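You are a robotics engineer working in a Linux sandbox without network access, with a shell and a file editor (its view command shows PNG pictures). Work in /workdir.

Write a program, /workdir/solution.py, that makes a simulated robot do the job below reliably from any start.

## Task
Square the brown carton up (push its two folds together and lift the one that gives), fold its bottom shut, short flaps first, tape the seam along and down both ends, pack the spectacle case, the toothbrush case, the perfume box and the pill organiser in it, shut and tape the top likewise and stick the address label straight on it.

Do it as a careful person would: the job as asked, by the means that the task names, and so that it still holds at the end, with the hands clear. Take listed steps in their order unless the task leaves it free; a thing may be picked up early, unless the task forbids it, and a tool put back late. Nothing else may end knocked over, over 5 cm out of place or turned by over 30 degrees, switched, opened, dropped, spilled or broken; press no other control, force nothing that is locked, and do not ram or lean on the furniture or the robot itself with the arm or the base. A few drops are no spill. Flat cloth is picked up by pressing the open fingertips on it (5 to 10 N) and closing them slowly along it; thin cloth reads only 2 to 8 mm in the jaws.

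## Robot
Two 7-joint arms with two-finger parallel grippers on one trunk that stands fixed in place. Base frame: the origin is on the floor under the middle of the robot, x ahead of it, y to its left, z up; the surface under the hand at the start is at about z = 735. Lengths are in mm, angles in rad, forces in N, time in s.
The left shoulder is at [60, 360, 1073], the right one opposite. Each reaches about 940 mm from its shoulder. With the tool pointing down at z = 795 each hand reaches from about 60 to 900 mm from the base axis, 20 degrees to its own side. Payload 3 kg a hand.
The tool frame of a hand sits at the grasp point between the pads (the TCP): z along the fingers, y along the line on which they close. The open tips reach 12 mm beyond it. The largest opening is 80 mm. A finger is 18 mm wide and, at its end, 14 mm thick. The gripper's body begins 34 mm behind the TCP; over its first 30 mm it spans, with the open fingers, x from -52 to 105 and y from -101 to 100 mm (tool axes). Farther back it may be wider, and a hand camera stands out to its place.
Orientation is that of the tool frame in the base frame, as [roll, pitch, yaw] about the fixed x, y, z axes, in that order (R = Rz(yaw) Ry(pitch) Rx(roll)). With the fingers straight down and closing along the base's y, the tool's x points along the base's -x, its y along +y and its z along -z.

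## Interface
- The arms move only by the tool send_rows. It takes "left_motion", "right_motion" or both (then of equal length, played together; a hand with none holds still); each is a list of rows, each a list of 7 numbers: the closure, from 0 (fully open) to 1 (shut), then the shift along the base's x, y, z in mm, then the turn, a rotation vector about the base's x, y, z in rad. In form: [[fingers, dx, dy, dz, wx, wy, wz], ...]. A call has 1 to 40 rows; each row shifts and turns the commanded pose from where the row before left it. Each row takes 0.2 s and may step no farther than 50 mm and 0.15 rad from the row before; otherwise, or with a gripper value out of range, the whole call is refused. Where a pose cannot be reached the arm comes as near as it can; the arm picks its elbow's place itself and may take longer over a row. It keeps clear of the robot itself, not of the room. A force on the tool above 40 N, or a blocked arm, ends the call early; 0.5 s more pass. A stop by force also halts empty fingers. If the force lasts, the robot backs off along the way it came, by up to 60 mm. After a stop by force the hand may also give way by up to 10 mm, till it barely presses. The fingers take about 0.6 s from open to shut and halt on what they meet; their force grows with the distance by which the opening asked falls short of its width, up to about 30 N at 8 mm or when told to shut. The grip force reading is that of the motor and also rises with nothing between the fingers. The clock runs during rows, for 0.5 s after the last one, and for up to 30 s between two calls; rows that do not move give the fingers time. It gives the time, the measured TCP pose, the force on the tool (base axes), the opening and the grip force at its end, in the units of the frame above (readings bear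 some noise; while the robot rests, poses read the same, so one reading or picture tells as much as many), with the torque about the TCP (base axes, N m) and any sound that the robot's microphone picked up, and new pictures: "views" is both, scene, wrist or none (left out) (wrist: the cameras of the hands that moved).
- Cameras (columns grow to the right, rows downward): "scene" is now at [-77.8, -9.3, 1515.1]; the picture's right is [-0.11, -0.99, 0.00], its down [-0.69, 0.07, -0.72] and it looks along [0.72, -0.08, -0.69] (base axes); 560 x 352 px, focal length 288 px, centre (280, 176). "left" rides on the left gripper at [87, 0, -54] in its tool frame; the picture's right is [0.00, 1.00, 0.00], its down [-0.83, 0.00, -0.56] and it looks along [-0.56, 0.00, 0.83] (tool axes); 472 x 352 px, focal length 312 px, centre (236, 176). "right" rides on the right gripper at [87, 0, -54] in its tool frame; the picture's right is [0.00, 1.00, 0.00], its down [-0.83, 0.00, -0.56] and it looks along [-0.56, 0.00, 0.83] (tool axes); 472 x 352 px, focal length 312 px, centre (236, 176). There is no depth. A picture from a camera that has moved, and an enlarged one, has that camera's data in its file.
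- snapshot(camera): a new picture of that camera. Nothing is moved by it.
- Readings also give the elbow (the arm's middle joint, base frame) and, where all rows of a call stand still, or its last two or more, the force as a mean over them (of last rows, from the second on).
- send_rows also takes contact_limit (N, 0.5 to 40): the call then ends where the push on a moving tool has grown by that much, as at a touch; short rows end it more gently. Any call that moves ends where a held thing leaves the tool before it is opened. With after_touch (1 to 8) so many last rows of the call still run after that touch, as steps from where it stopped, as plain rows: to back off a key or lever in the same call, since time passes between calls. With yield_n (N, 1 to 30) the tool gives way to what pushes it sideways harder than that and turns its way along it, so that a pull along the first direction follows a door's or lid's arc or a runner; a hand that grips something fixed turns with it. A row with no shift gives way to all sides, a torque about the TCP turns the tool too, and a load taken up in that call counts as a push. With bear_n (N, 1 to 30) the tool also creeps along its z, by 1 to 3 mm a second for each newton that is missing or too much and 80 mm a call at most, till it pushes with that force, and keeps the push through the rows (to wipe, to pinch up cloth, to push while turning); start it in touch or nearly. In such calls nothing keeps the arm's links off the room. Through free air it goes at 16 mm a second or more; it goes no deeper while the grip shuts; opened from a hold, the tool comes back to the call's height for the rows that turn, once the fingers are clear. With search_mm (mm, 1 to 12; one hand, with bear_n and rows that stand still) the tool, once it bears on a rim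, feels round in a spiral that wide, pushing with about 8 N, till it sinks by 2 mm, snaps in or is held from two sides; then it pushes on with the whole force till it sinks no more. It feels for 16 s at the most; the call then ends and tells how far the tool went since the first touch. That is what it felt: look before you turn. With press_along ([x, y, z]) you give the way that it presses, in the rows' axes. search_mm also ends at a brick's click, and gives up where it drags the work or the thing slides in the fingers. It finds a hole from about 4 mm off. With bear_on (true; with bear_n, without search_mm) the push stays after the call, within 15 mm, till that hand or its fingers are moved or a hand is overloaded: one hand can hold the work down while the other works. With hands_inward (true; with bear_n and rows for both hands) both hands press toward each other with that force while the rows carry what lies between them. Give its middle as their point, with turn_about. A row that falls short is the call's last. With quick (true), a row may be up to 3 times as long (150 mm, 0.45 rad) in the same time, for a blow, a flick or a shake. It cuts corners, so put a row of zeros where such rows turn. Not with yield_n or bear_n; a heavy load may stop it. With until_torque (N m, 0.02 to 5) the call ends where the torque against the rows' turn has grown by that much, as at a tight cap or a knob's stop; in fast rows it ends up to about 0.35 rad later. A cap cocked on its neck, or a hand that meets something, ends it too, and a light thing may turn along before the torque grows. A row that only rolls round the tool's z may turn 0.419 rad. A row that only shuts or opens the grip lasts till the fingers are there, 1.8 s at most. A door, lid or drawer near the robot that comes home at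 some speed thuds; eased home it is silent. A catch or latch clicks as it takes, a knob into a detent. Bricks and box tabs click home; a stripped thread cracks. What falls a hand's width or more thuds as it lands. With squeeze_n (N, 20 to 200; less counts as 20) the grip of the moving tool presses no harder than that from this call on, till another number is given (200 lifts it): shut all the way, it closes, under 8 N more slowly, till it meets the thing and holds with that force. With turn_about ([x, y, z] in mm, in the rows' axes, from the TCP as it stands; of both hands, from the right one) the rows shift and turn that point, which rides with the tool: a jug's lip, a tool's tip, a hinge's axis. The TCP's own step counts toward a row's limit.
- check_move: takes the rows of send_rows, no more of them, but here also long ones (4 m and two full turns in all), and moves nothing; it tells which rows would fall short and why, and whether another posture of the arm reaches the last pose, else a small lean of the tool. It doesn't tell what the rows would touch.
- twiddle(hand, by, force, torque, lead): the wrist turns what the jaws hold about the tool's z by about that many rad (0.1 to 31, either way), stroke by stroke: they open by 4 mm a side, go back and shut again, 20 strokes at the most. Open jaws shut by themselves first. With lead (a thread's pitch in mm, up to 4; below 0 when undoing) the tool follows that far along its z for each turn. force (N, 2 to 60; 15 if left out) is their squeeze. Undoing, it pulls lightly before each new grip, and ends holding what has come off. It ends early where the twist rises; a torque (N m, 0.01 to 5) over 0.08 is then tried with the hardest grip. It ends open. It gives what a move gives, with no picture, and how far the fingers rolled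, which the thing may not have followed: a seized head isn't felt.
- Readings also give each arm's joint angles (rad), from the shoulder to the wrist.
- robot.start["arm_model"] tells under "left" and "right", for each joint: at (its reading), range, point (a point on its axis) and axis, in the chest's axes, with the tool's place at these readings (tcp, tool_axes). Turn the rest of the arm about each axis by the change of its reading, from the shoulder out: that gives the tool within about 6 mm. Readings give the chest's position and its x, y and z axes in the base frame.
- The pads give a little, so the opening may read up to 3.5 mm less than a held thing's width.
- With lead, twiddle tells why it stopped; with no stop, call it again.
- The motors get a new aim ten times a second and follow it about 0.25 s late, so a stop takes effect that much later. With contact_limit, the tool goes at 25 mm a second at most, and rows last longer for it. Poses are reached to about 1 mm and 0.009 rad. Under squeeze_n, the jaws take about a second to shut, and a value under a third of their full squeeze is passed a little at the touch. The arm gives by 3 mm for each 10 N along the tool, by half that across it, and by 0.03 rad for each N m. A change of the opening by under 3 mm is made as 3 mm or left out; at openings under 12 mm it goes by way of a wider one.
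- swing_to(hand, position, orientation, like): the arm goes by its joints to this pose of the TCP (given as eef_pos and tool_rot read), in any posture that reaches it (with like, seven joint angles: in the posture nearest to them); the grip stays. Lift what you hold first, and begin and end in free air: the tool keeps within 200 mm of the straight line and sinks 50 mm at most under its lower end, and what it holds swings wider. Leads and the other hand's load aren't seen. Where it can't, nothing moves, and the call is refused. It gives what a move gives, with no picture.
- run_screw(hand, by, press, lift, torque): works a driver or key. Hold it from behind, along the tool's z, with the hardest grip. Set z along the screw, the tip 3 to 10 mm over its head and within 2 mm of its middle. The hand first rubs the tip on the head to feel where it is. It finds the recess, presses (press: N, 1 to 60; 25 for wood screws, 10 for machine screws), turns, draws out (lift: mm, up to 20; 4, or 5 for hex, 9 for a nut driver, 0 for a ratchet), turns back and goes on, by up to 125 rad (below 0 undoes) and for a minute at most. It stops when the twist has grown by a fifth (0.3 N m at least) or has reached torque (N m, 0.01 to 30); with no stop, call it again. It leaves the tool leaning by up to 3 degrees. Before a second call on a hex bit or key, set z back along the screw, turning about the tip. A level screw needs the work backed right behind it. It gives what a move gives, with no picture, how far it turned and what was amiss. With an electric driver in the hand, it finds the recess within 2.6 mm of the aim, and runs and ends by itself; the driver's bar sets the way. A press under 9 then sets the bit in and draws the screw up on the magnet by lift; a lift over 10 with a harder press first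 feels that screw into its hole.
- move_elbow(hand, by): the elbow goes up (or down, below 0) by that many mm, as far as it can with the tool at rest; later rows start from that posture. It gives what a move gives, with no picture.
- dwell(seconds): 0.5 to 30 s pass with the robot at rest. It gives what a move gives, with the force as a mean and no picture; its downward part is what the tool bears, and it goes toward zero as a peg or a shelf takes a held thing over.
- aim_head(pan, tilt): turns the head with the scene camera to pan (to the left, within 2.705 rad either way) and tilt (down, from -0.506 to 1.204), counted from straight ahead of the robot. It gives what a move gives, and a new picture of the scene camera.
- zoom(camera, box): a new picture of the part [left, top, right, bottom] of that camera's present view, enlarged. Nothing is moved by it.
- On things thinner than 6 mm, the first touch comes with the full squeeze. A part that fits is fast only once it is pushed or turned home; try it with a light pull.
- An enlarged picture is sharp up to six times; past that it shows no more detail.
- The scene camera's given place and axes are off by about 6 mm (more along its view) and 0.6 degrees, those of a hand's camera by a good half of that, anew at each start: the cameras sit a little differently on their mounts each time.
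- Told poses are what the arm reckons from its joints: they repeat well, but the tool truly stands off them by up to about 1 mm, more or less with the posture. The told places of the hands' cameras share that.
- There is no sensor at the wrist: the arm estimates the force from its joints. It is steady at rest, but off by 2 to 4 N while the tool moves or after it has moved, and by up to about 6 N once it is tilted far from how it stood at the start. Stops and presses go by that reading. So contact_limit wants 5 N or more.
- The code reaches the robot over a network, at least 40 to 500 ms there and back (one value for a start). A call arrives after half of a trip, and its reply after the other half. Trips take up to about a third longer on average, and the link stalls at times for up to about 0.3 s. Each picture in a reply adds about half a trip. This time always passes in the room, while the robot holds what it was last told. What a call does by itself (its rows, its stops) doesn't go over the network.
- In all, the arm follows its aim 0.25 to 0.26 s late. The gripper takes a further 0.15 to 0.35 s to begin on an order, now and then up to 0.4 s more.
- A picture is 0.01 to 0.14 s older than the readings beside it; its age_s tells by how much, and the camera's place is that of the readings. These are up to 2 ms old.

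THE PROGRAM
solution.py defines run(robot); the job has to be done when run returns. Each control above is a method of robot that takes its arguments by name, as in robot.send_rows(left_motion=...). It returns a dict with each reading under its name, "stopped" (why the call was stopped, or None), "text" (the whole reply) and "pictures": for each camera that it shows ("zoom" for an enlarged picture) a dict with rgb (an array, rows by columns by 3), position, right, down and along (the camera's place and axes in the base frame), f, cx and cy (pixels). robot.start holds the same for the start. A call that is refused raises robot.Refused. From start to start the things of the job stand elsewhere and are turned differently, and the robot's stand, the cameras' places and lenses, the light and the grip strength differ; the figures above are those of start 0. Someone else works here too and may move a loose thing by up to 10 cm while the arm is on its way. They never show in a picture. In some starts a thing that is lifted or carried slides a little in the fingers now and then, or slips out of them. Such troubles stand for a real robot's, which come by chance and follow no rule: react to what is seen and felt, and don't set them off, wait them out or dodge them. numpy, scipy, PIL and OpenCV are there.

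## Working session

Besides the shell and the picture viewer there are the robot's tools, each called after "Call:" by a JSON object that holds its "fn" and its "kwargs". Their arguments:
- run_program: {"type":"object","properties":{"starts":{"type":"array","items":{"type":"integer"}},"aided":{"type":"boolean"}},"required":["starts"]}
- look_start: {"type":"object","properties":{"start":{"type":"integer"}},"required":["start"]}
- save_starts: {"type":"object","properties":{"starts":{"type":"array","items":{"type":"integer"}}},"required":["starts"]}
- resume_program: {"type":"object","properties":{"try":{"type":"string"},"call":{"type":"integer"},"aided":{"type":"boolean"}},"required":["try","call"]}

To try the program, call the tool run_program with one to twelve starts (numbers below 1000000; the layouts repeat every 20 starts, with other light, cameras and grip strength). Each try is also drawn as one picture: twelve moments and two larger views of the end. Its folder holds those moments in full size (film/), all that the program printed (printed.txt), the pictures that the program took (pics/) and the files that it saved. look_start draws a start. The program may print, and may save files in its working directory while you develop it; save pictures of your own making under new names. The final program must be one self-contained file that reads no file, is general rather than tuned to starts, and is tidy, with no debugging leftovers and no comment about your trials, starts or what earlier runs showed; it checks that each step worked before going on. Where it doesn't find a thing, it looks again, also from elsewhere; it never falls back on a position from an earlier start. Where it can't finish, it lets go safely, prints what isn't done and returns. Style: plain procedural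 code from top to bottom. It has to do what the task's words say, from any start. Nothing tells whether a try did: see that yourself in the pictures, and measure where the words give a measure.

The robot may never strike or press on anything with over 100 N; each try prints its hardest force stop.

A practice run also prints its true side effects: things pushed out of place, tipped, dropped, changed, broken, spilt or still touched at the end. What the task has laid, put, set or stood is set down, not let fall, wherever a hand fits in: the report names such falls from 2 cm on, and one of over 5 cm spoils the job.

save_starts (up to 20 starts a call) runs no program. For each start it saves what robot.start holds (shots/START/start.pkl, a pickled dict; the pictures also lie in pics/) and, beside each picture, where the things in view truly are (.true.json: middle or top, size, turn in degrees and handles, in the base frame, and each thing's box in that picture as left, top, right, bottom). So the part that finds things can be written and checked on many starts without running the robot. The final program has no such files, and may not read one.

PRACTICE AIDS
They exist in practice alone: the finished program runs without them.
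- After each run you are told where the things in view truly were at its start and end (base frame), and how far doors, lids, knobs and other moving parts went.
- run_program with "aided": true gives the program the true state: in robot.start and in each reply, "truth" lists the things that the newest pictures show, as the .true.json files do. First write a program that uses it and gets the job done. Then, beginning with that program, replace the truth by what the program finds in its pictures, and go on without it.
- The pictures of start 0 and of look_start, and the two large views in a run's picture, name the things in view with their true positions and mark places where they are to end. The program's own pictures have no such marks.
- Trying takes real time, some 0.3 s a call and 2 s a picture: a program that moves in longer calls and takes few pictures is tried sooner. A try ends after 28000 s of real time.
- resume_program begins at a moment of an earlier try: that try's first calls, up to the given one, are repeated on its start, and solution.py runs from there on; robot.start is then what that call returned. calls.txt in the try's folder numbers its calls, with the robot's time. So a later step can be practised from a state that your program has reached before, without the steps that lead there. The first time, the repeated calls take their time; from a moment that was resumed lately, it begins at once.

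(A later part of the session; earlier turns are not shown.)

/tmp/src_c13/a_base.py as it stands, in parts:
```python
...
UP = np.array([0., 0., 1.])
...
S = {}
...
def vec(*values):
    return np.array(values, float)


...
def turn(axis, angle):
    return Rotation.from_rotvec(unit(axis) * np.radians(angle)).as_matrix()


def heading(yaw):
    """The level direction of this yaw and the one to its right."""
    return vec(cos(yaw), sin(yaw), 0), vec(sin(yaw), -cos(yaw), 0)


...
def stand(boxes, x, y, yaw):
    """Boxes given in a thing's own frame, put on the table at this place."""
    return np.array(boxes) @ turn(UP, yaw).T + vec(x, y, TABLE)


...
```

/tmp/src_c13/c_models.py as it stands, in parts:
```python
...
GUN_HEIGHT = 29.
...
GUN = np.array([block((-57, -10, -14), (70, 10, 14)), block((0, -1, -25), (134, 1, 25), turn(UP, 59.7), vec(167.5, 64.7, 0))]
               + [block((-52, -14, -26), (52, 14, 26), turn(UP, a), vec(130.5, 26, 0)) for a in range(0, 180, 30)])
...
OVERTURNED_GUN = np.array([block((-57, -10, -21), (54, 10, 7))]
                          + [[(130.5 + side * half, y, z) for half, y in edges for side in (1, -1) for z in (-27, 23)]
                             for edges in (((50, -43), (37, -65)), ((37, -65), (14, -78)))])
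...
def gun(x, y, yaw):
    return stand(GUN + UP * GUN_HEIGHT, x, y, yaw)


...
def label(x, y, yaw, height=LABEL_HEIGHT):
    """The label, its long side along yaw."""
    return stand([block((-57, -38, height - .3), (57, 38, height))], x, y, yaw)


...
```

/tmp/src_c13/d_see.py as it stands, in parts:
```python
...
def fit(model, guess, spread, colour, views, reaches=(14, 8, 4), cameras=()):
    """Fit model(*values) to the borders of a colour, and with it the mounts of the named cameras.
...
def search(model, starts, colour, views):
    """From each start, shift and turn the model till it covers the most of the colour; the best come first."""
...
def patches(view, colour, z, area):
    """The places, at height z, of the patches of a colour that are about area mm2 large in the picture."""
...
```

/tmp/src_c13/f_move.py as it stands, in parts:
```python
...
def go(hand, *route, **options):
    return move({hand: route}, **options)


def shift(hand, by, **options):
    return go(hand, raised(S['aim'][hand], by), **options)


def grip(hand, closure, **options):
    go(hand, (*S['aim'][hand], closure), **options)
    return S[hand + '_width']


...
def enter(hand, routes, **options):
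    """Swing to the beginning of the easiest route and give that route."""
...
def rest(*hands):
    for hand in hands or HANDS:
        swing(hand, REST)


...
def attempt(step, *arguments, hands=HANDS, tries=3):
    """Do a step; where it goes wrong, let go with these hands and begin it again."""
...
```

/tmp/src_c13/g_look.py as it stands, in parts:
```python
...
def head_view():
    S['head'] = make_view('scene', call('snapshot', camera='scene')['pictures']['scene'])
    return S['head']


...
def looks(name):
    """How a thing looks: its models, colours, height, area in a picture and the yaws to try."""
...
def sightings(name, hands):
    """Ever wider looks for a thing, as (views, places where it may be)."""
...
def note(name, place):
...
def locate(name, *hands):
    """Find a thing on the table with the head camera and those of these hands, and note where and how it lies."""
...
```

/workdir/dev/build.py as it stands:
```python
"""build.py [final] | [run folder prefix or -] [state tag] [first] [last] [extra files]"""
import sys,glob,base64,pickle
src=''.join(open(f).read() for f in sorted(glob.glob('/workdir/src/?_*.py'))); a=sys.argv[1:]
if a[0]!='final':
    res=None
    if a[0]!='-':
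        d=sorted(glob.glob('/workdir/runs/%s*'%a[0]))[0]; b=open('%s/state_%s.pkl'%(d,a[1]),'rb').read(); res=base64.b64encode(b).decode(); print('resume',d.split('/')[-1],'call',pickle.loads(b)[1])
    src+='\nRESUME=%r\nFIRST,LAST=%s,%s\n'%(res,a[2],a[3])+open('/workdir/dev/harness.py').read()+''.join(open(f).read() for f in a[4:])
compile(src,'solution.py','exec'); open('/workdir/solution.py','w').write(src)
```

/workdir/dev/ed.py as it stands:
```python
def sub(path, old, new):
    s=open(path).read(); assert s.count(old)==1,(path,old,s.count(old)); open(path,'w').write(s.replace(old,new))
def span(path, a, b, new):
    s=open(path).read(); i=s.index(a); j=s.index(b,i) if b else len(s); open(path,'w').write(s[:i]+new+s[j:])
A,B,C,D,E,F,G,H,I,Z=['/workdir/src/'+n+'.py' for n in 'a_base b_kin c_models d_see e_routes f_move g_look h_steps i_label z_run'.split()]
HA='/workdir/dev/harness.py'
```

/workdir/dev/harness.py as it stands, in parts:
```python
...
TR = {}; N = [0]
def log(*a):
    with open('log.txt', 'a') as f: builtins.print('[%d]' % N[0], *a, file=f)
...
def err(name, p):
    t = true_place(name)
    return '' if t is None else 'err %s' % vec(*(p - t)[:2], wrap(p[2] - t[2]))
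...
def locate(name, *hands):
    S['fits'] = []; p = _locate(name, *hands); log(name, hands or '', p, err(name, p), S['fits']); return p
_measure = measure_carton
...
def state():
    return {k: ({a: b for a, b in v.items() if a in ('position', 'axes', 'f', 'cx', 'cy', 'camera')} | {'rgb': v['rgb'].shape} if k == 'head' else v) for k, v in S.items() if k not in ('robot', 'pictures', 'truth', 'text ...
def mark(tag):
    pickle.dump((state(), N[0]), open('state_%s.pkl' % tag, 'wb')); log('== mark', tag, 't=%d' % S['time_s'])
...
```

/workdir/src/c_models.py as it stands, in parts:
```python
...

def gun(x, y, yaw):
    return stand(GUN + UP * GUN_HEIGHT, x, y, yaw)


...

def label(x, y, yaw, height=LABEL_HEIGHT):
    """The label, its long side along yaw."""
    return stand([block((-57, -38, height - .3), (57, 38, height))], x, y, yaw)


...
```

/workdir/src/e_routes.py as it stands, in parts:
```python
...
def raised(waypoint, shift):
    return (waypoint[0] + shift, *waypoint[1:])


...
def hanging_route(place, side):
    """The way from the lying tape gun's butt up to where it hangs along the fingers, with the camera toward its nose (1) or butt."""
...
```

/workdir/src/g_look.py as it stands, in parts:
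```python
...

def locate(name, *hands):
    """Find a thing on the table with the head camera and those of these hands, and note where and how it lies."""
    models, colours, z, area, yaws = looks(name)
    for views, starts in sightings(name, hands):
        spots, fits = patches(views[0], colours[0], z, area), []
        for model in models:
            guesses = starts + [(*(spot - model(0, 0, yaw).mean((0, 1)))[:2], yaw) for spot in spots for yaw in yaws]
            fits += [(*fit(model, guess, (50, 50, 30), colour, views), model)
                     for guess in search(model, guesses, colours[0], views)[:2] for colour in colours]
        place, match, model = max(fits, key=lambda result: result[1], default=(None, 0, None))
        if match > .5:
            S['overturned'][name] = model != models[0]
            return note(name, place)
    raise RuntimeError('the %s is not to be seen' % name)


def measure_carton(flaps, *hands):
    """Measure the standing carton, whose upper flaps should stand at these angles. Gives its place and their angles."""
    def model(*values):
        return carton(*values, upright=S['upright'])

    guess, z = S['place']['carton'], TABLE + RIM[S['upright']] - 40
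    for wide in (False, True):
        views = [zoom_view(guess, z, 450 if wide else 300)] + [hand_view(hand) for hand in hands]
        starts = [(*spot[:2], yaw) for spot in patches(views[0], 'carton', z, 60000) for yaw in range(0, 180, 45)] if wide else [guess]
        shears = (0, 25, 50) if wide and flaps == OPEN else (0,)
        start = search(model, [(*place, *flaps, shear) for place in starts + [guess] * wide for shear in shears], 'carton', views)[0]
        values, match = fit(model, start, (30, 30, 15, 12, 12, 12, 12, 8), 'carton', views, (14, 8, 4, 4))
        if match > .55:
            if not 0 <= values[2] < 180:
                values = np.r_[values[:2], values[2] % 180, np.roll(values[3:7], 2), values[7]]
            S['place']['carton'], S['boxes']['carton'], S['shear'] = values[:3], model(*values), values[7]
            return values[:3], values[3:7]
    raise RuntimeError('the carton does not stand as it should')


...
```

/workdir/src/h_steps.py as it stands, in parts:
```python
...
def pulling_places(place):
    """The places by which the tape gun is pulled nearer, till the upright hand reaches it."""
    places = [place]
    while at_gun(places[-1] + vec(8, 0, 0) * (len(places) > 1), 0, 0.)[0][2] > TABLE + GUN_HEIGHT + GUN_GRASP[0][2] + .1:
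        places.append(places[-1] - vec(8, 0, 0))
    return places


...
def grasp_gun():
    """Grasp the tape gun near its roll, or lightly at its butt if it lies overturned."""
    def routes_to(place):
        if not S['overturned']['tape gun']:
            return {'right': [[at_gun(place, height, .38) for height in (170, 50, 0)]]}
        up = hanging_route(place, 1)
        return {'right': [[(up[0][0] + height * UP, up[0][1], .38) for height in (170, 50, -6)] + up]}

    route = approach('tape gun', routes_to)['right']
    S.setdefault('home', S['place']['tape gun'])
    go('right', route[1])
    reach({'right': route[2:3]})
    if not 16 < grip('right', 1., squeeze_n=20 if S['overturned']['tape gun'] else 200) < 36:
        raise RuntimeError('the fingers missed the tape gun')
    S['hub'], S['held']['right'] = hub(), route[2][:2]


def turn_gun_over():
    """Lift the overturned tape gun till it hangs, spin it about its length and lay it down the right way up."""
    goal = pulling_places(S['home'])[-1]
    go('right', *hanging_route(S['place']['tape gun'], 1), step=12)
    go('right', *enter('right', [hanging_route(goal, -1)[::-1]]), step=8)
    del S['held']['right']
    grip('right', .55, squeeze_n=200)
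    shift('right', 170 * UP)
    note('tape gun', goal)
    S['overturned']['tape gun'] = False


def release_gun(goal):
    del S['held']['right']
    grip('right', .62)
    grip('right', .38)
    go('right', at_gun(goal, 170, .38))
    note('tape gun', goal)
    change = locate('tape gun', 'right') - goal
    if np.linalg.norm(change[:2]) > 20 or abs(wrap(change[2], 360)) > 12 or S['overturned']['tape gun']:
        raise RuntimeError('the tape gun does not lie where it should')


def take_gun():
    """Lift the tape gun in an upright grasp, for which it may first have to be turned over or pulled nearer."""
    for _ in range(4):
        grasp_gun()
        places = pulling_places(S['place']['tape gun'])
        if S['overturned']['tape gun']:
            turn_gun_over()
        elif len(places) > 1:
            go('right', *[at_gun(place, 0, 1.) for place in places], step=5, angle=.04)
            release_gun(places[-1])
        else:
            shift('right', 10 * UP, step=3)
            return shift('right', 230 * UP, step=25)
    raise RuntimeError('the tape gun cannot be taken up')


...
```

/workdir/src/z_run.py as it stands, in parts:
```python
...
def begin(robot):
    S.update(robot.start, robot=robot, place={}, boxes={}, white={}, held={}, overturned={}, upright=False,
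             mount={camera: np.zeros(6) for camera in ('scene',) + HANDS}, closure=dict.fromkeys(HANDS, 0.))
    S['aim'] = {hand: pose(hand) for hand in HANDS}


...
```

View /workdir/m.png

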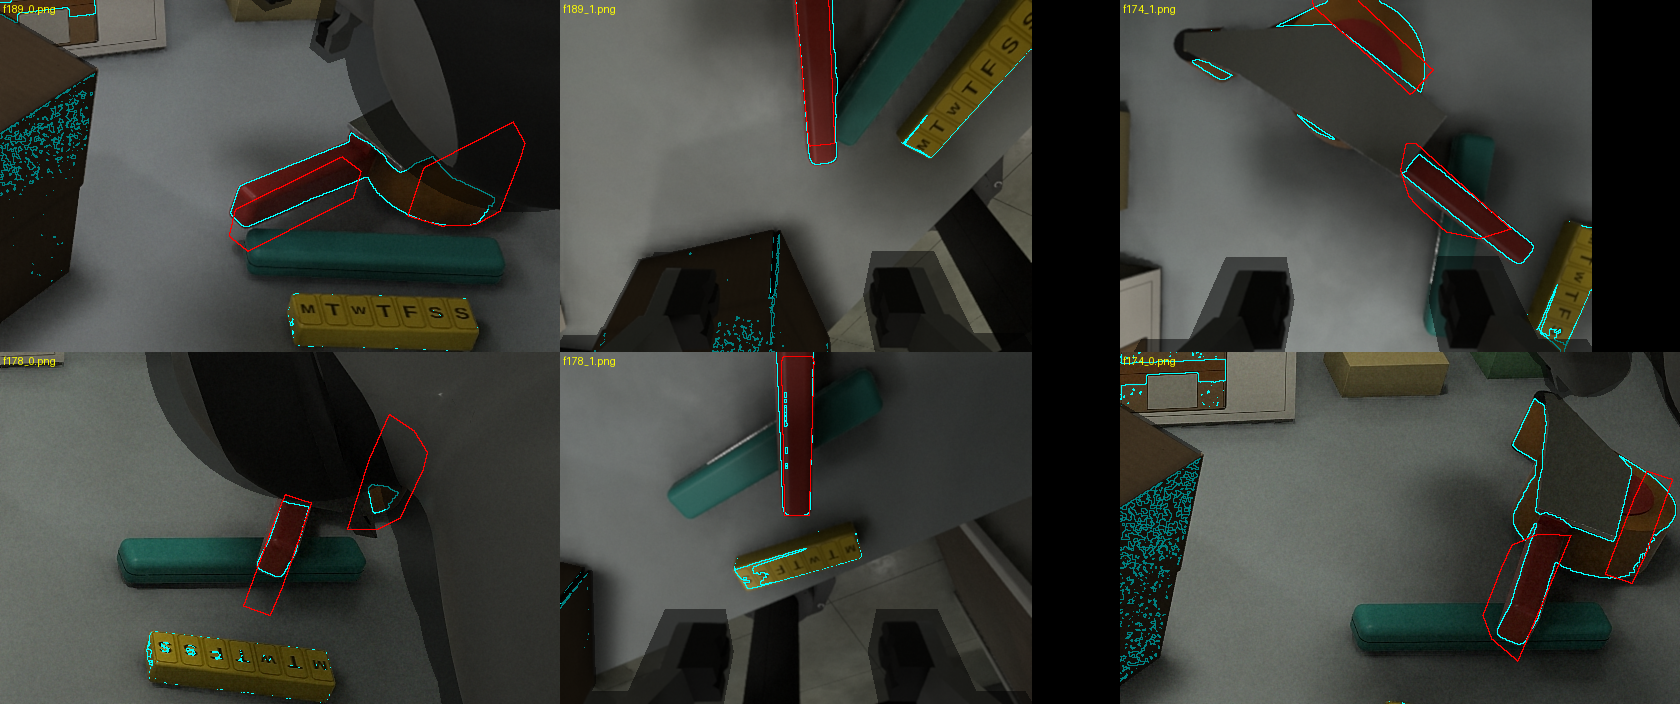

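```bash
cd /workdir; python3 - <<'E'
exec(open('/workdir/dev/ed.py').read())
span(C,'def gun(x','def label(','''def gun(x, y, yaw, lift=0., pitch=0., roll=0., boxes=GUN):
    """The tape gun, which may be lifted and tilted by something under it."""
    return stand(boxes @ (turn(vec(0, 1, 0), pitch) @ turn(vec(1, 0, 0), roll)).T + UP * (GUN_HEIGHT + lift), x, y, yaw)


def overturned_gun(*values):
    return gun(*values, boxes=OVERTURNED_GUN)


''')
span(G,'def locate(','def measure_carton','''def locate(name, *hands):
    """Find a thing on the table with the head camera and those of these hands, and note where and how it lies."""
    models, colours, z, area, yaws = looks(name)
    for views, starts in sightings(name, hands):
        spots, fits = patches(views[0], colours[0], z, area), []
        tilt = (15, 6, 10) if name == 'tape gun' and len(views) > 1 else ()
        for model in models:
            guesses = starts + [(*(spot - model(0, 0, yaw).mean((0, 1)))[:2], yaw) for spot in spots for yaw in yaws]
            fits += [(*fit(model, np.r_[guess, np.zeros(len(tilt))], (50, 50, 30, *tilt), colour, views), model)
                     for guess in search(model, guesses, colours[0], views)[:2] for colour in colours]
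        values, match, model = max(fits, key=lambda result: result[1] + .25 * (result[2] == S['upset']), default=(None, 0, None))
        if match > .5:
            if name == 'tape gun':
                S['lift'], pitch = values[3:5] if tilt else (0, 0)
                S['upset'] = model if model == overturned_gun or S['lift'] > 8 or abs(pitch) > 4 else None
            return note(name, values[:3])
    raise RuntimeError('the %s is not to be seen' % name)


''')
sub(H,'''or lightly at its butt if it lies overturned."""''','''or lightly at its butt if it lies overturned or on something."""''')
sub(H,"if not S['overturned']['tape gun']:","if not S['upset']:")
sub(H,"for height in (170, 50, -6)] + up]}","for height in (170, 70, max(S['lift'], 0) - 6)] + up]}")
sub(H,"squeeze_n=20 if S['overturned']['tape gun'] else 200","squeeze_n=20 if S['upset'] else 200")
span(H,'def turn_gun_over','def release_gun','''def right_gun():
    """Lift the upset tape gun till it hangs, spin it about its length if it is overturned, and lay it down flat."""
    goal = pulling_places(S['home'])[-1]
    go('right', *hanging_route(S['place']['tape gun'], 1)[1:], step=12)
    go('right', *enter('right', [hanging_route(goal, -1 if S['upset'] == overturned_gun else 1)[::-1]]), step=8)
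    del S['held']['right']
    grip('right', .55, squeeze_n=200)
    shift('right', 170 * UP)
    note('tape gun', goal)
    S['upset'] = None


''')
sub(H,"> 12 or S['overturned']['tape gun']:","> 12 or S['upset']:")
sub(H,"""        if S['overturned']['tape gun']:
            turn_gun_over()""","""        if S['upset']:
            right_gun()""")
sub(H,"may first have to be turned over or pulled nearer","may first have to be righted or pulled nearer")
sub(Z,"overturned={}, ","upset=None, ")
sub(HA,"err(name, p), S['fits']); return p","err(name, p), S['fits'], *([S['upset'] and S['upset'].__name__, S['fit'][0][3:], '%.1f' % S['lift'], TR.get('red tape gun', {}).get('tilt')] if name == 'tape gun' else [])); return p")
sub(HA,"if k not in ('robot',","if k not in ('upset', 'robot',")
E
grep -n overturned src/*; cat > dev/g5.py <<'E'

def extra_step():
    place = locate('tape gun'); S['home'] = place
    grasp_gun(); release_gun(S['place']['tape gun']); place = S['home'] = S['place']['tape gun']
    k = int(S['place']['spectacle case'][1]); d = (30, 40, 175, 50)[k % 4]; side = -1 if k % 3 else 1
    roll = place[:2] + 130 * heading(place[2])[0][:2] + vec(12, 0)
    goal = vec(*(roll - (130 if d < 90 else 95) * heading(place[2] + d)[0][:2]), place[2] + d); log('goal', d, side, goal)
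    up, down = hanging_route(place, 1), hanging_route(goal, side)[::-1]
    down[-1] = raised(down[-1], 18 * UP)
    way = [(up[0][0] + 150 * UP, up[0][1], .38), (*up[0][:2], .38)] + up
    enter('right', [way]); go('right', way[1], step=10); grip('right', 1., squeeze_n=20); S['held']['right'] = up[0][:2]
    go('right', *up, step=12); go('right', *enter('right', [down]), step=8)
    del S['held']['right']; grip('right', .55, squeeze_n=200); shift('right', 150 * UP); rest('right'); head_view(); log(TR['red tape gun']); mark('flipped')
    attempt(tape, tries=1); mark(6); head_view(); log(TR['red tape gun'])
E
python3 dev/build.py - - 0 5 dev/g5.py
```

```text
src/c_models.py:20:# What its side plate leaves in sight when it lies overturned.
src/c_models.py:65:def overturned_gun(*values):
src/g_look.py:63:            'tape gun': ([gun, overturned_gun], ['gun'], TABLE + GUN_HEIGHT, 12000, range(-90, 270, 60)),
src/g_look.py:110:                S['upset'] = model if model == overturned_gun or S['lift'] > 8 or abs(pitch) > 4 else None
src/h_steps.py:336:    """Grasp the tape gun near its roll, or lightly at its butt if it lies overturned or on something."""
src/h_steps.py:353:    """Lift the upset tape gun till it hangs, spin it about its length if it is overturned, and lay it down flat."""
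src/h_steps.py:356:    go('right', *enter('right', [hanging_route(goal, -1 if S['upset'] == overturned_gun else 1)[::-1]]), step=8)
```

Call:
{"fn": "run_program", "kwargs": {"starts": [40,51,64,65,66,67], "aided": true}}

```text
start 40: the program ran to its end; ended at 513 s after 265 calls; force stops 0; side effects: none; picture: runs/110_start40/film.png
truly, at the start (base frame, mm): brown carton middle [703.0, -30.0, 737.0], turned -99.0 degrees; spectacle case middle [616.0, 215.0, 752.0], turned -89.0 degrees; brown carton inside top [659.0, -24.0, 823.0], turned -99.0 degrees; toothbrush case middle [669.0, -424.0, 748.0], turned -88.0 degrees; perfume box middle [706.0, 298.0, 753.0], turned -166.0 degrees; pill organiser middle [606.0, -430.0, 746.0], turned 81.0 degrees; address label middle [848.0, 165.0, 810.0], turned -89.0 degrees; brown carton back bottom flap middle [585.0, -184.0, 747.0], turned to 0.0 degrees (shut 90.0, open 0.0); brown carton back wall middle [678.0, -198.0, 747.0], turned to 178.0 degrees (shut 90.0, open 0.0); brown carton back top flap middle [770.0, -212.0, 747.0], turned to 0.0 degrees (shut 90.0, open 0.0); brown carton left bottom flap middle [619.0, 18.0, 744.0], turned to 0.0 degrees (shut 90.0, open 0.0); brown carton front bottom flap middle [610.0, -16.0, 737.0], turned to 0.0 degrees (shut 90.0, open 0.0); brown carton left wall middle [708.0, 4.0, 744.0], turned to 2.0 degrees (shut 90.0, open 0.0); brown carton front top flap middle [796.0, -44.0, 737.0], turned to 0.0 degrees (shut 90.0, open 0.0); label feeder middle [874.0, 165.0, 772.0], turned -89.0 degrees; brown carton left top flap middle [797.0, -9.0, 744.0], turned to 0.0 degrees (shut 90.0, open 0.0)
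truly, at the end (base frame, mm): brown carton middle [617.0, -137.0, 871.0], turned -49.0 degrees; spectacle case middle [616.0, 215.0, 752.0], turned -89.0 degrees; brown carton inside top [683.0, -80.0, 916.0], turned -49.0 degrees; toothbrush case middle [715.0, -464.0, 748.0], turned -89.0 degrees; perfume box middle [706.0, 298.0, 753.0], turned -166.0 degrees; pill organiser middle [606.0, -430.0, 746.0], turned 81.0 degrees; address label middle [848.0, 165.0, 810.0], turned -89.0 degrees
truly, parts that move: brown carton back bottom flap turns from 90 (shut) to 0 (open) degrees: 0 at the start, -0.7 to 90.3 on the way, 90.3 at the end; brown carton back wall turns from 90 (shut) to 0 (open) degrees: 178 at the start, 50.3 to 178 on the way, 90.1 at the end; brown carton back top flap turns from 90 (shut) to 0 (open) degrees: 0 at the start, -0.2 to 3 on the way, 1.5 at the end; brown carton left bottom flap turns from 90 (shut) to 0 (open) degrees: 0 at the start, 0 to 98.2 on the way, 90 at the end; brown carton front bottom flap turns from 90 (shut) to 0 (open) degrees: 0 at the start, -1.5 to 90.3 on the way, 90.2 at the end; brown carton left wall turns from 90 (shut) to 0 (open) degrees: 2 at the start, 2 to 129.7 on the way, 89.9 at the end; brown carton front top flap turns from 90 (shut) to 0 (open) degrees: 0 at the start, 0 to 2.3 on the way, -0 at the end; brown carton left top flap turns from 90 (shut) to 0 (open) degrees: 0 at the start, 0 to 0 on the way, 0 at the end

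start 51: the program ran to its end; ended at 551 s after 323 calls; force stops 0; side effects: toothbrush case was let fall 4 cm into its place; picture: runs/110_start51/film.png
truly, at the start (base frame, mm): brown carton middle [681.0, 51.0, 737.0], turned -87.0 degrees; spectacle case middle [734.0, 364.0, 752.0], turned 178.0 degrees; brown carton inside top [637.0, 49.0, 823.0], turned -87.0 degrees; toothbrush case middle [699.0, -358.0, 748.0], turned -94.0 degrees; perfume box middle [700.0, 249.0, 753.0], turned -137.0 degrees; pill organiser middle [641.0, -369.0, 746.0], turned -93.0 degrees; address label middle [870.0, 265.0, 810.0], turned -78.0 degrees; brown carton back bottom flap middle [597.0, -124.0, 747.0], turned to 0.0 degrees (shut 90.0, open 0.0); brown carton back wall middle [691.0, -118.0, 747.0], turned to 178.0 degrees (shut 90.0, open 0.0); brown carton back top flap middle [785.0, -113.0, 747.0], turned to 0.0 degrees (shut 90.0, open 0.0); brown carton front bottom flap middle [588.0, 46.0, 737.0], turned to 0.0 degrees (shut 90.0, open 0.0); brown carton left bottom flap middle [589.0, 81.0, 744.0], turned to 0.0 degrees (shut 90.0, open 0.0); brown carton left wall middle [679.0, 86.0, 744.0], turned to 2.0 degrees (shut 90.0, open 0.0); brown carton left top flap middle [769.0, 92.0, 744.0], turned to 0.0 degrees (shut 90.0, open 0.0); red tape gun middle [817.0, -394.0, 764.0], turned -89.0 degrees; label feeder middle [895.0, 270.0, 772.0], turned -78.0 degrees
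truly, at the end (base frame, mm): brown carton middle [624.0, -68.0, 871.0], turned -47.0 degrees; spectacle case middle [734.0, 364.0, 752.0], turned 178.0 degrees; brown carton inside top [688.0, -9.0, 916.0], turned -47.0 degrees; toothbrush case middle [696.0, -363.0, 751.0], turned -109.0 degrees; perfume box middle [720.0, 269.0, 753.0], turned -137.0 degrees; pill organiser middle [641.0, -369.0, 746.0], turned -93.0 degrees; address label middle [870.0, 265.0, 810.0], turned -78.0 degrees
truly, parts that move: brown carton back bottom flap turns from 90 (shut) to 0 (open) degrees: 0 at the start, -0.5 to 90.3 on the way, 90.3 at the end; brown carton back wall turns from 90 (shut) to 0 (open) degrees: 178 at the start, 50.8 to 178 on the way, 90.1 at the end; brown carton back top flap turns from 90 (shut) to 0 (open) degrees: 0 at the start, 0 to 2.4 on the way, 1.8 at the end; brown carton front bottom flap turns from 90 (shut) to 0 (open) degrees: 0 at the start, -1.5 to 90.3 on the way, 90.2 at the end; brown carton left bottom flap turns from 90 (shut) to 0 (open) degrees: 0 at the start, 0 to 97.6 on the way, 90 at the end; brown carton left wall turns from 90 (shut) to 0 (open) degrees: 2 at the start, 2 to 129.2 on the way, 89.9 at the end; brown carton left top flap turns from 90 (shut) to 0 (open) degrees: 0 at the start, 0 to 0 on the way, -0 at the end; brown carton front top flap turns from 90 (shut) to 0 (open) degrees: 0 at the start, -0.1 to 1.4 on the way, 0.3 at the end
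Trying again, because a move was stopped: stopped in row 5 (right hand): the held thing left the tool; the commanded pose is now the measured one
Trying again, because a swing was stopped: stopped (right hand): the held thing left the tool; the commanded pose is now the measured one

start 64: the program ran to its end; ended at 236 s after 128 calls; force stops 0; side effects: lp carton back bottom is still touched; lp carton front bottom is still touched; lp gun is still touched; picture: runs/110_start64/film.png
truly, at the start (base frame, mm): brown carton middle [705.0, 61.0, 737.0], turned -91.0 degrees; spectacle case middle [610.0, 357.0, 752.0], turned -79.0 degrees; brown carton inside top [660.0, 62.0, 823.0], turned -91.0 degrees; toothbrush case middle [692.0, -372.0, 748.0], turned -92.0 degrees; perfume box middle [723.0, 288.0, 753.0], turned -150.0 degrees; pill organiser middle [628.0, -419.0, 746.0], turned -95.0 degrees; address label middle [882.0, 314.0, 810.0], turned -84.0 degrees; brown carton back bottom flap middle [607.0, -107.0, 747.0], turned to 0.0 degrees (shut 90.0, open 0.0); brown carton back wall middle [701.0, -109.0, 747.0], turned to 178.0 degrees (shut 90.0, open 0.0); brown carton left bottom flap middle [616.0, 98.0, 744.0], turned to 0.0 degrees (shut 90.0, open 0.0); brown carton front bottom flap middle [611.0, 63.0, 737.0], turned to 0.0 degrees (shut 90.0, open 0.0); brown carton back top flap middle [795.0, -111.0, 747.0], turned to 0.0 degrees (shut 90.0, open 0.0); brown carton left wall middle [706.0, 96.0, 744.0], turned to 2.0 degrees (shut 90.0, open 0.0); brown carton left top flap middle [796.0, 94.0, 744.0], turned to 0.0 degrees (shut 90.0, open 0.0)
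truly, at the end (base frame, mm): brown carton middle [621.0, -76.0, 871.0], turned -46.0 degrees; spectacle case middle [610.0, 357.0, 752.0], turned -79.0 degrees; brown carton inside top [683.0, -16.0, 916.0], turned -46.0 degrees; toothbrush case middle [692.0, -372.0, 748.0], turned -92.0 degrees; perfume box middle [723.0, 288.0, 753.0], turned -150.0 degrees; pill organiser middle [628.0, -419.0, 746.0], turned -95.0 degrees; address label middle [882.0, 314.0, 810.0], turned -84.0 degrees; brown carton left bottom flap middle [629.0, 41.0, 918.0], turned to 90.0 degrees (shut 90.0, open 0.0); brown carton back bottom flap middle [715.0, 14.0, 922.0], turned to 90.3 degrees (shut 90.0, open 0.0); brown carton front bottom flap middle [652.0, -46.0, 922.0], turned to 90.3 degrees (shut 90.0, open 0.0); brown carton left wall middle [599.0, 72.0, 871.0], turned to 89.9 degrees (shut 90.0, open 0.0); brown carton back wall middle [746.0, 44.0, 871.0], turned to 90.1 degrees (shut 90.0, open 0.0); brown carton right bottom flap middle [738.0, -73.0, 918.0], turned to 90.0 degrees (shut 90.0, open 0.0); red tape gun middle [792.0, -518.0, 948.0], turned -35.0 degrees; brown carton left top flap middle [599.0, 72.0, 782.0], turned to 0.0 degrees (shut 90.0, open 0.0); brown carton back top flap middle [745.0, 42.0, 778.0], turned to 2.7 degrees (shut 90.0, open 0.0)
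truly, parts that move: brown carton back bottom flap turns from 90 (shut) to 0 (open) degrees: 0 at the start, -0.9 to 90.3 on the way, 90.3 at the end; brown carton back wall turns from 90 (shut) to 0 (open) degrees: 178 at the start, 50.7 to 178 on the way, 90.1 at the end; brown carton left bottom flap turns from 90 (shut) to 0 (open) degrees: 0 at the start, 0 to 97.8 on the way, 90 at the end; brown carton front bottom flap turns from 90 (shut) to 0 (open) degrees: 0 at the start, -1.5 to 90.3 on the way, 90.3 at the end; brown carton back top flap turns from 90 (shut) to 0 (open) degrees: 0 at the start, 0 to 2.7 on the way, 2.7 at the end; brown carton left wall turns from 90 (shut) to 0 (open) degrees: 2 at the start, 2 to 129.3 on the way, 89.9 at the end; brown carton left top flap turns from 90 (shut) to 0 (open) degrees: 0 at the start, 0 to 0 on the way, 0 at the end; brown carton front top flap turns from 90 (shut) to 0 (open) degrees: 0 at the start, 0 to 2.9 on the way, 0.9 at the end

start 65: the program ran to its end; ended at 298 s after 143 calls; force stops 0; side effects: lp carton back bottom is still touched; lp carton front bottom is still touched; picture: runs/110_start65/film.png
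truly, at the start (base frame, mm): brown carton middle [659.0, 58.0, 737.0], turned -89.0 degrees; spectacle case middle [626.0, 357.0, 752.0], turned -88.0 degrees; brown carton inside top [614.0, 57.0, 823.0], turned -89.0 degrees; toothbrush case middle [686.0, -412.0, 748.0], turned 80.0 degrees; perfume box middle [719.0, 303.0, 753.0], turned -91.0 degrees; pill organiser middle [605.0, -299.0, 746.0], turned -81.0 degrees; address label middle [820.0, 357.0, 810.0], turned -109.0 degrees; brown carton left bottom flap middle [568.0, 92.0, 744.0], turned to 0.0 degrees (shut 90.0, open 0.0); brown carton back bottom flap middle [569.0, -114.0, 747.0], turned to 0.0 degrees (shut 90.0, open 0.0); brown carton left wall middle [658.0, 93.0, 744.0], turned to 2.0 degrees (shut 90.0, open 0.0); brown carton front bottom flap middle [565.0, 56.0, 737.0], turned to 0.0 degrees (shut 90.0, open 0.0); brown carton back wall middle [663.0, -111.0, 747.0], turned to 178.0 degrees (shut 90.0, open 0.0); brown carton left top flap middle [748.0, 95.0, 744.0], turned to 0.0 degrees (shut 90.0, open 0.0); brown carton back top flap middle [756.0, -109.0, 747.0], turned to 0.0 degrees (shut 90.0, open 0.0); brown carton front top flap middle [753.0, 60.0, 737.0], turned to 0.0 degrees (shut 90.0, open 0.0); label feeder middle [844.0, 349.0, 772.0], turned -109.0 degrees
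truly, at the end (base frame, mm): brown carton middle [623.0, -78.0, 871.0], turned -47.0 degrees; spectacle case middle [626.0, 357.0, 752.0], turned -88.0 degrees; brown carton inside top [687.0, -19.0, 916.0], turned -47.0 degrees; toothbrush case middle [686.0, -412.0, 748.0], turned 80.0 degrees; perfume box middle [719.0, 303.0, 753.0], turned -91.0 degrees; pill organiser middle [631.0, -379.0, 746.0], turned -81.0 degrees; address label middle [820.0, 357.0, 810.0], turned -109.0 degrees; brown carton left bottom flap middle [634.0, 39.0, 918.0], turned to 90.0 degrees (shut 90.0, open 0.0); brown carton back bottom flap middle [719.0, 11.0, 922.0], turned to 90.3 degrees (shut 90.0, open 0.0); brown carton front bottom flap middle [655.0, -49.0, 922.0], turned to 90.3 degrees (shut 90.0, open 0.0); brown carton left wall middle [604.0, 70.0, 871.0], turned to 90.0 degrees (shut 90.0, open 0.0); brown carton back wall middle [751.0, 40.0, 871.0], turned to 90.0 degrees (shut 90.0, open 0.0); brown carton right bottom flap middle [741.0, -77.0, 918.0], turned to 90.0 degrees (shut 90.0, open 0.0); brown carton left top flap middle [604.0, 70.0, 782.0], turned to -0.0 degrees (shut 90.0, open 0.0); brown carton back top flap middle [750.0, 39.0, 778.0], turned to 2.0 degrees (shut 90.0, open 0.0); brown carton front top flap middle [624.0, -77.0, 778.0], turned to 1.1 degrees (shut 90.0, open 0.0)
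truly, parts that move: brown carton left bottom flap turns from 90 (shut) to 0 (open) degrees: 0 at the start, 0 to 98.3 on the way, 90 at the end; brown carton back bottom flap turns from 90 (shut) to 0 (open) degrees: 0 at the start, -0.1 to 90.3 on the way, 90.3 at the end; brown carton left wall turns from 90 (shut) to 0 (open) degrees: 2 at the start, 2 to 129.3 on the way, 90 at the end; brown carton front bottom flap turns from 90 (shut) to 0 (open) degrees: 0 at the start, -1.3 to 90.3 on the way, 90.3 at the end; brown carton back wall turns from 90 (shut) to 0 (open) degrees: 178 at the start, 50.7 to 178 on the way, 90 at the end; brown carton left top flap turns from 90 (shut) to 0 (open) degrees: 0 at the start, 0 to 0 on the way, -0 at the end; brown carton back top flap turns from 90 (shut) to 0 (open) degrees: 0 at the start, -0.1 to 2.2 on the way, 2 at the end; brown carton front top flap turns from 90 (shut) to 0 (open) degrees: 0 at the start, 0 to 2.1 on the way, 1.1 at the end
Trying again, because the fingers missed the pill organiser

start 66: the program ran to its end; ended at 274 s after 145 calls; force stops 0; side effects: lp carton back bottom is still touched; lp carton front bottom is still touched; picture: runs/110_start66/film.png
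truly, at the start (base frame, mm): brown carton middle [702.0, -13.0, 737.0], turned -76.0 degrees; spectacle case middle [710.0, 220.0, 752.0], turned -112.0 degrees; brown carton inside top [658.0, -24.0, 823.0], turned -76.0 degrees; toothbrush case middle [742.0, -467.0, 748.0], turned -99.0 degrees; perfume box middle [781.0, 355.0, 753.0], turned -163.0 degrees; pill organiser middle [658.0, -460.0, 746.0], turned 71.0 degrees; address label middle [888.0, 249.0, 810.0], turned -80.0 degrees; brown carton back bottom flap middle [652.0, -200.0, 747.0], turned to 0.0 degrees (shut 90.0, open 0.0); brown carton right bottom flap middle [664.0, -233.0, 740.0], turned to -0.0 degrees (shut 90.0, open 0.0); brown carton left wall middle [693.0, 21.0, 744.0], turned to 2.0 degrees (shut 90.0, open 0.0); brown carton left bottom flap middle [606.0, -1.0, 744.0], turned to 0.0 degrees (shut 90.0, open 0.0); brown carton left top flap middle [780.0, 43.0, 744.0], turned to 0.0 degrees (shut 90.0, open 0.0); brown carton front bottom flap middle [611.0, -36.0, 737.0], turned to 0.0 degrees (shut 90.0, open 0.0); brown carton back wall middle [743.0, -178.0, 747.0], turned to 178.0 degrees (shut 90.0, open 0.0); brown carton front top flap middle [793.0, 10.0, 737.0], turned to 0.0 degrees (shut 90.0, open 0.0); label feeder middle [914.0, 254.0, 772.0], turned -80.0 degrees
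truly, at the end (base frame, mm): brown carton middle [648.0, -129.0, 871.0], turned -46.0 degrees; spectacle case middle [710.0, 220.0, 752.0], turned -112.0 degrees; brown carton inside top [710.0, -68.0, 916.0], turned -46.0 degrees; toothbrush case middle [742.0, -467.0, 748.0], turned -99.0 degrees; perfume box middle [781.0, 355.0, 753.0], turned -163.0 degrees; pill organiser middle [658.0, -460.0, 746.0], turned 71.0 degrees; address label middle [888.0, 249.0, 810.0], turned -80.0 degrees; brown carton left bottom flap middle [655.0, -12.0, 918.0], turned to 90.0 degrees (shut 90.0, open 0.0); brown carton back bottom flap middle [742.0, -37.0, 922.0], turned to 90.3 degrees (shut 90.0, open 0.0); brown carton front bottom flap middle [679.0, -98.0, 922.0], turned to 90.3 degrees (shut 90.0, open 0.0); brown carton left wall middle [625.0, 19.0, 871.0], turned to 89.9 degrees (shut 90.0, open 0.0); brown carton back wall middle [772.0, -7.0, 871.0], turned to 90.1 degrees (shut 90.0, open 0.0); brown carton left top flap middle [625.0, 19.0, 782.0], turned to -0.0 degrees (shut 90.0, open 0.0); brown carton back top flap middle [771.0, -8.0, 778.0], turned to 1.8 degrees (shut 90.0, open 0.0); brown carton front top flap middle [648.0, -129.0, 778.0], turned to 0.1 degrees (shut 90.0, open 0.0); brown carton right wall middle [795.0, -155.0, 871.0], turned to 89.9 degrees (shut 90.0, open 0.0)
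truly, parts that move: brown carton back bottom flap turns from 90 (shut) to 0 (open) degrees: 0 at the start, -3 to 90.3 on the way, 90.3 at the end; brown carton right bottom flap turns from 90 (shut) to 0 (open) degrees: -0 at the start, -0 to 92.2 on the way, 90 at the end; brown carton left wall turns from 90 (shut) to 0 (open) degrees: 2 at the start, 2 to 108.8 on the way, 89.9 at the end; brown carton left bottom flap turns from 90 (shut) to 0 (open) degrees: 0 at the start, 0 to 97 on the way, 90 at the end; brown carton left top flap turns from 90 (shut) to 0 (open) degrees: 0 at the start, 0 to 0 on the way, -0 at the end; brown carton front bottom flap turns from 90 (shut) to 0 (open) degrees: 0 at the start, -1.3 to 90.3 on the way, 90.3 at the end; brown carton back wall turns from 90 (shut) to 0 (open) degrees: 178 at the start, 71.2 to 178 on the way, 90.1 at the end; brown carton front top flap turns from 90 (shut) to 0 (open) degrees: 0 at the start, -0.2 to 1.5 on the way, 0.1 at the end

start 67: the program ran to its end; ended at 464 s after 202 calls; force stops 0; side effects: lp carton back bottom is still touched; lp carton front bottom is still touched; picture: runs/110_start67/film.png
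truly, at the start (base frame, mm): brown carton middle [737.0, -47.0, 737.0], turned -90.0 degrees; spectacle case middle [641.0, 293.0, 752.0], turned -9.0 degrees; brown carton inside top [692.0, -47.0, 823.0], turned -90.0 degrees; toothbrush case middle [705.0, -534.0, 748.0], turned -80.0 degrees; perfume box middle [734.0, 127.0, 753.0], turned 114.0 degrees; pill organiser middle [622.0, -515.0, 746.0], turned -107.0 degrees; address label middle [837.0, 213.0, 810.0], turned -90.0 degrees; brown carton back bottom flap middle [643.0, -217.0, 747.0], turned to 0.0 degrees (shut 90.0, open 0.0); label feeder middle [863.0, 213.0, 772.0], turned -90.0 degrees; brown carton left bottom flap middle [647.0, -12.0, 744.0], turned to 0.0 degrees (shut 90.0, open 0.0); brown carton left wall middle [737.0, -12.0, 744.0], turned to 2.0 degrees (shut 90.0, open 0.0); brown carton back wall middle [737.0, -217.0, 747.0], turned to 178.0 degrees (shut 90.0, open 0.0); brown carton front bottom flap middle [643.0, -47.0, 737.0], turned to 0.0 degrees (shut 90.0, open 0.0); brown carton left top flap middle [827.0, -12.0, 744.0], turned to 0.0 degrees (shut 90.0, open 0.0); brown carton front top flap middle [831.0, -47.0, 737.0], turned to 0.0 degrees (shut 90.0, open 0.0); brown carton back top flap middle [831.0, -217.0, 747.0], turned to 0.0 degrees (shut 90.0, open 0.0)
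truly, at the end (base frame, mm): brown carton middle [616.0, -136.0, 871.0], turned -48.0 degrees; spectacle case middle [641.0, 293.0, 752.0], turned -9.0 degrees; brown carton inside top [681.0, -79.0, 916.0], turned -48.0 degrees; toothbrush case middle [705.0, -533.0, 748.0], turned -79.0 degrees; perfume box middle [674.0, 186.0, 753.0], turned 114.0 degrees; pill organiser middle [622.0, -515.0, 746.0], turned -107.0 degrees; address label middle [837.0, 213.0, 810.0], turned -90.0 degrees; brown carton left bottom flap middle [629.0, -20.0, 918.0], turned to 90.0 degrees (shut 90.0, open 0.0); brown carton back bottom flap middle [713.0, -50.0, 922.0], turned to 90.3 degrees (shut 90.0, open 0.0); brown carton front bottom flap middle [648.0, -108.0, 922.0], turned to 90.3 degrees (shut 90.0, open 0.0); brown carton left wall middle [600.0, 13.0, 871.0], turned to 89.9 degrees (shut 90.0, open 0.0); brown carton back wall middle [746.0, -21.0, 871.0], turned to 90.1 degrees (shut 90.0, open 0.0); red tape gun middle [810.0, -523.0, 762.0], turned -41.0 degrees; brown carton left top flap middle [600.0, 13.0, 782.0], turned to -0.0 degrees (shut 90.0, open 0.0); brown carton back top flap middle [745.0, -22.0, 778.0], turned to 1.9 degrees (shut 90.0, open 0.0); brown carton front top flap middle [617.0, -136.0, 778.0], turned to 0.9 degrees (shut 90.0, open 0.0)
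truly, parts that move: brown carton back bottom flap turns from 90 (shut) to 0 (open) degrees: 0 at the start, -0.6 to 90.3 on the way, 90.3 at the end; brown carton left bottom flap turns from 90 (shut) to 0 (open) degrees: 0 at the start, 0 to 99.3 on the way, 90 at the end; brown carton left wall turns from 90 (shut) to 0 (open) degrees: 2 at the start, 2 to 129.6 on the way, 89.9 at the end; brown carton back wall turns from 90 (shut) to 0 (open) degrees: 178 at the start, 50.4 to 178 on the way, 90.1 at the end; brown carton front bottom flap turns from 90 (shut) to 0 (open) degrees: 0 at the start, -1.5 to 90.3 on the way, 90.3 at the end; brown carton left top flap turns from 90 (shut) to 0 (open) degrees: 0 at the start, 0 to 0 on the way, -0 at the end; brown carton front top flap turns from 90 (shut) to 0 (open) degrees: 0 at the start, 0 to 2.4 on the way, 0.9 at the end; brown carton back top flap turns from 90 (shut) to 0 (open) degrees: 0 at the start, 0 to 2.1 on the way, 1.9 at the end
Trying again, because something is in the way of the fingers
Trying again, because something is in the way of the fingers
Trying again, because something is in the way of the fingers
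```

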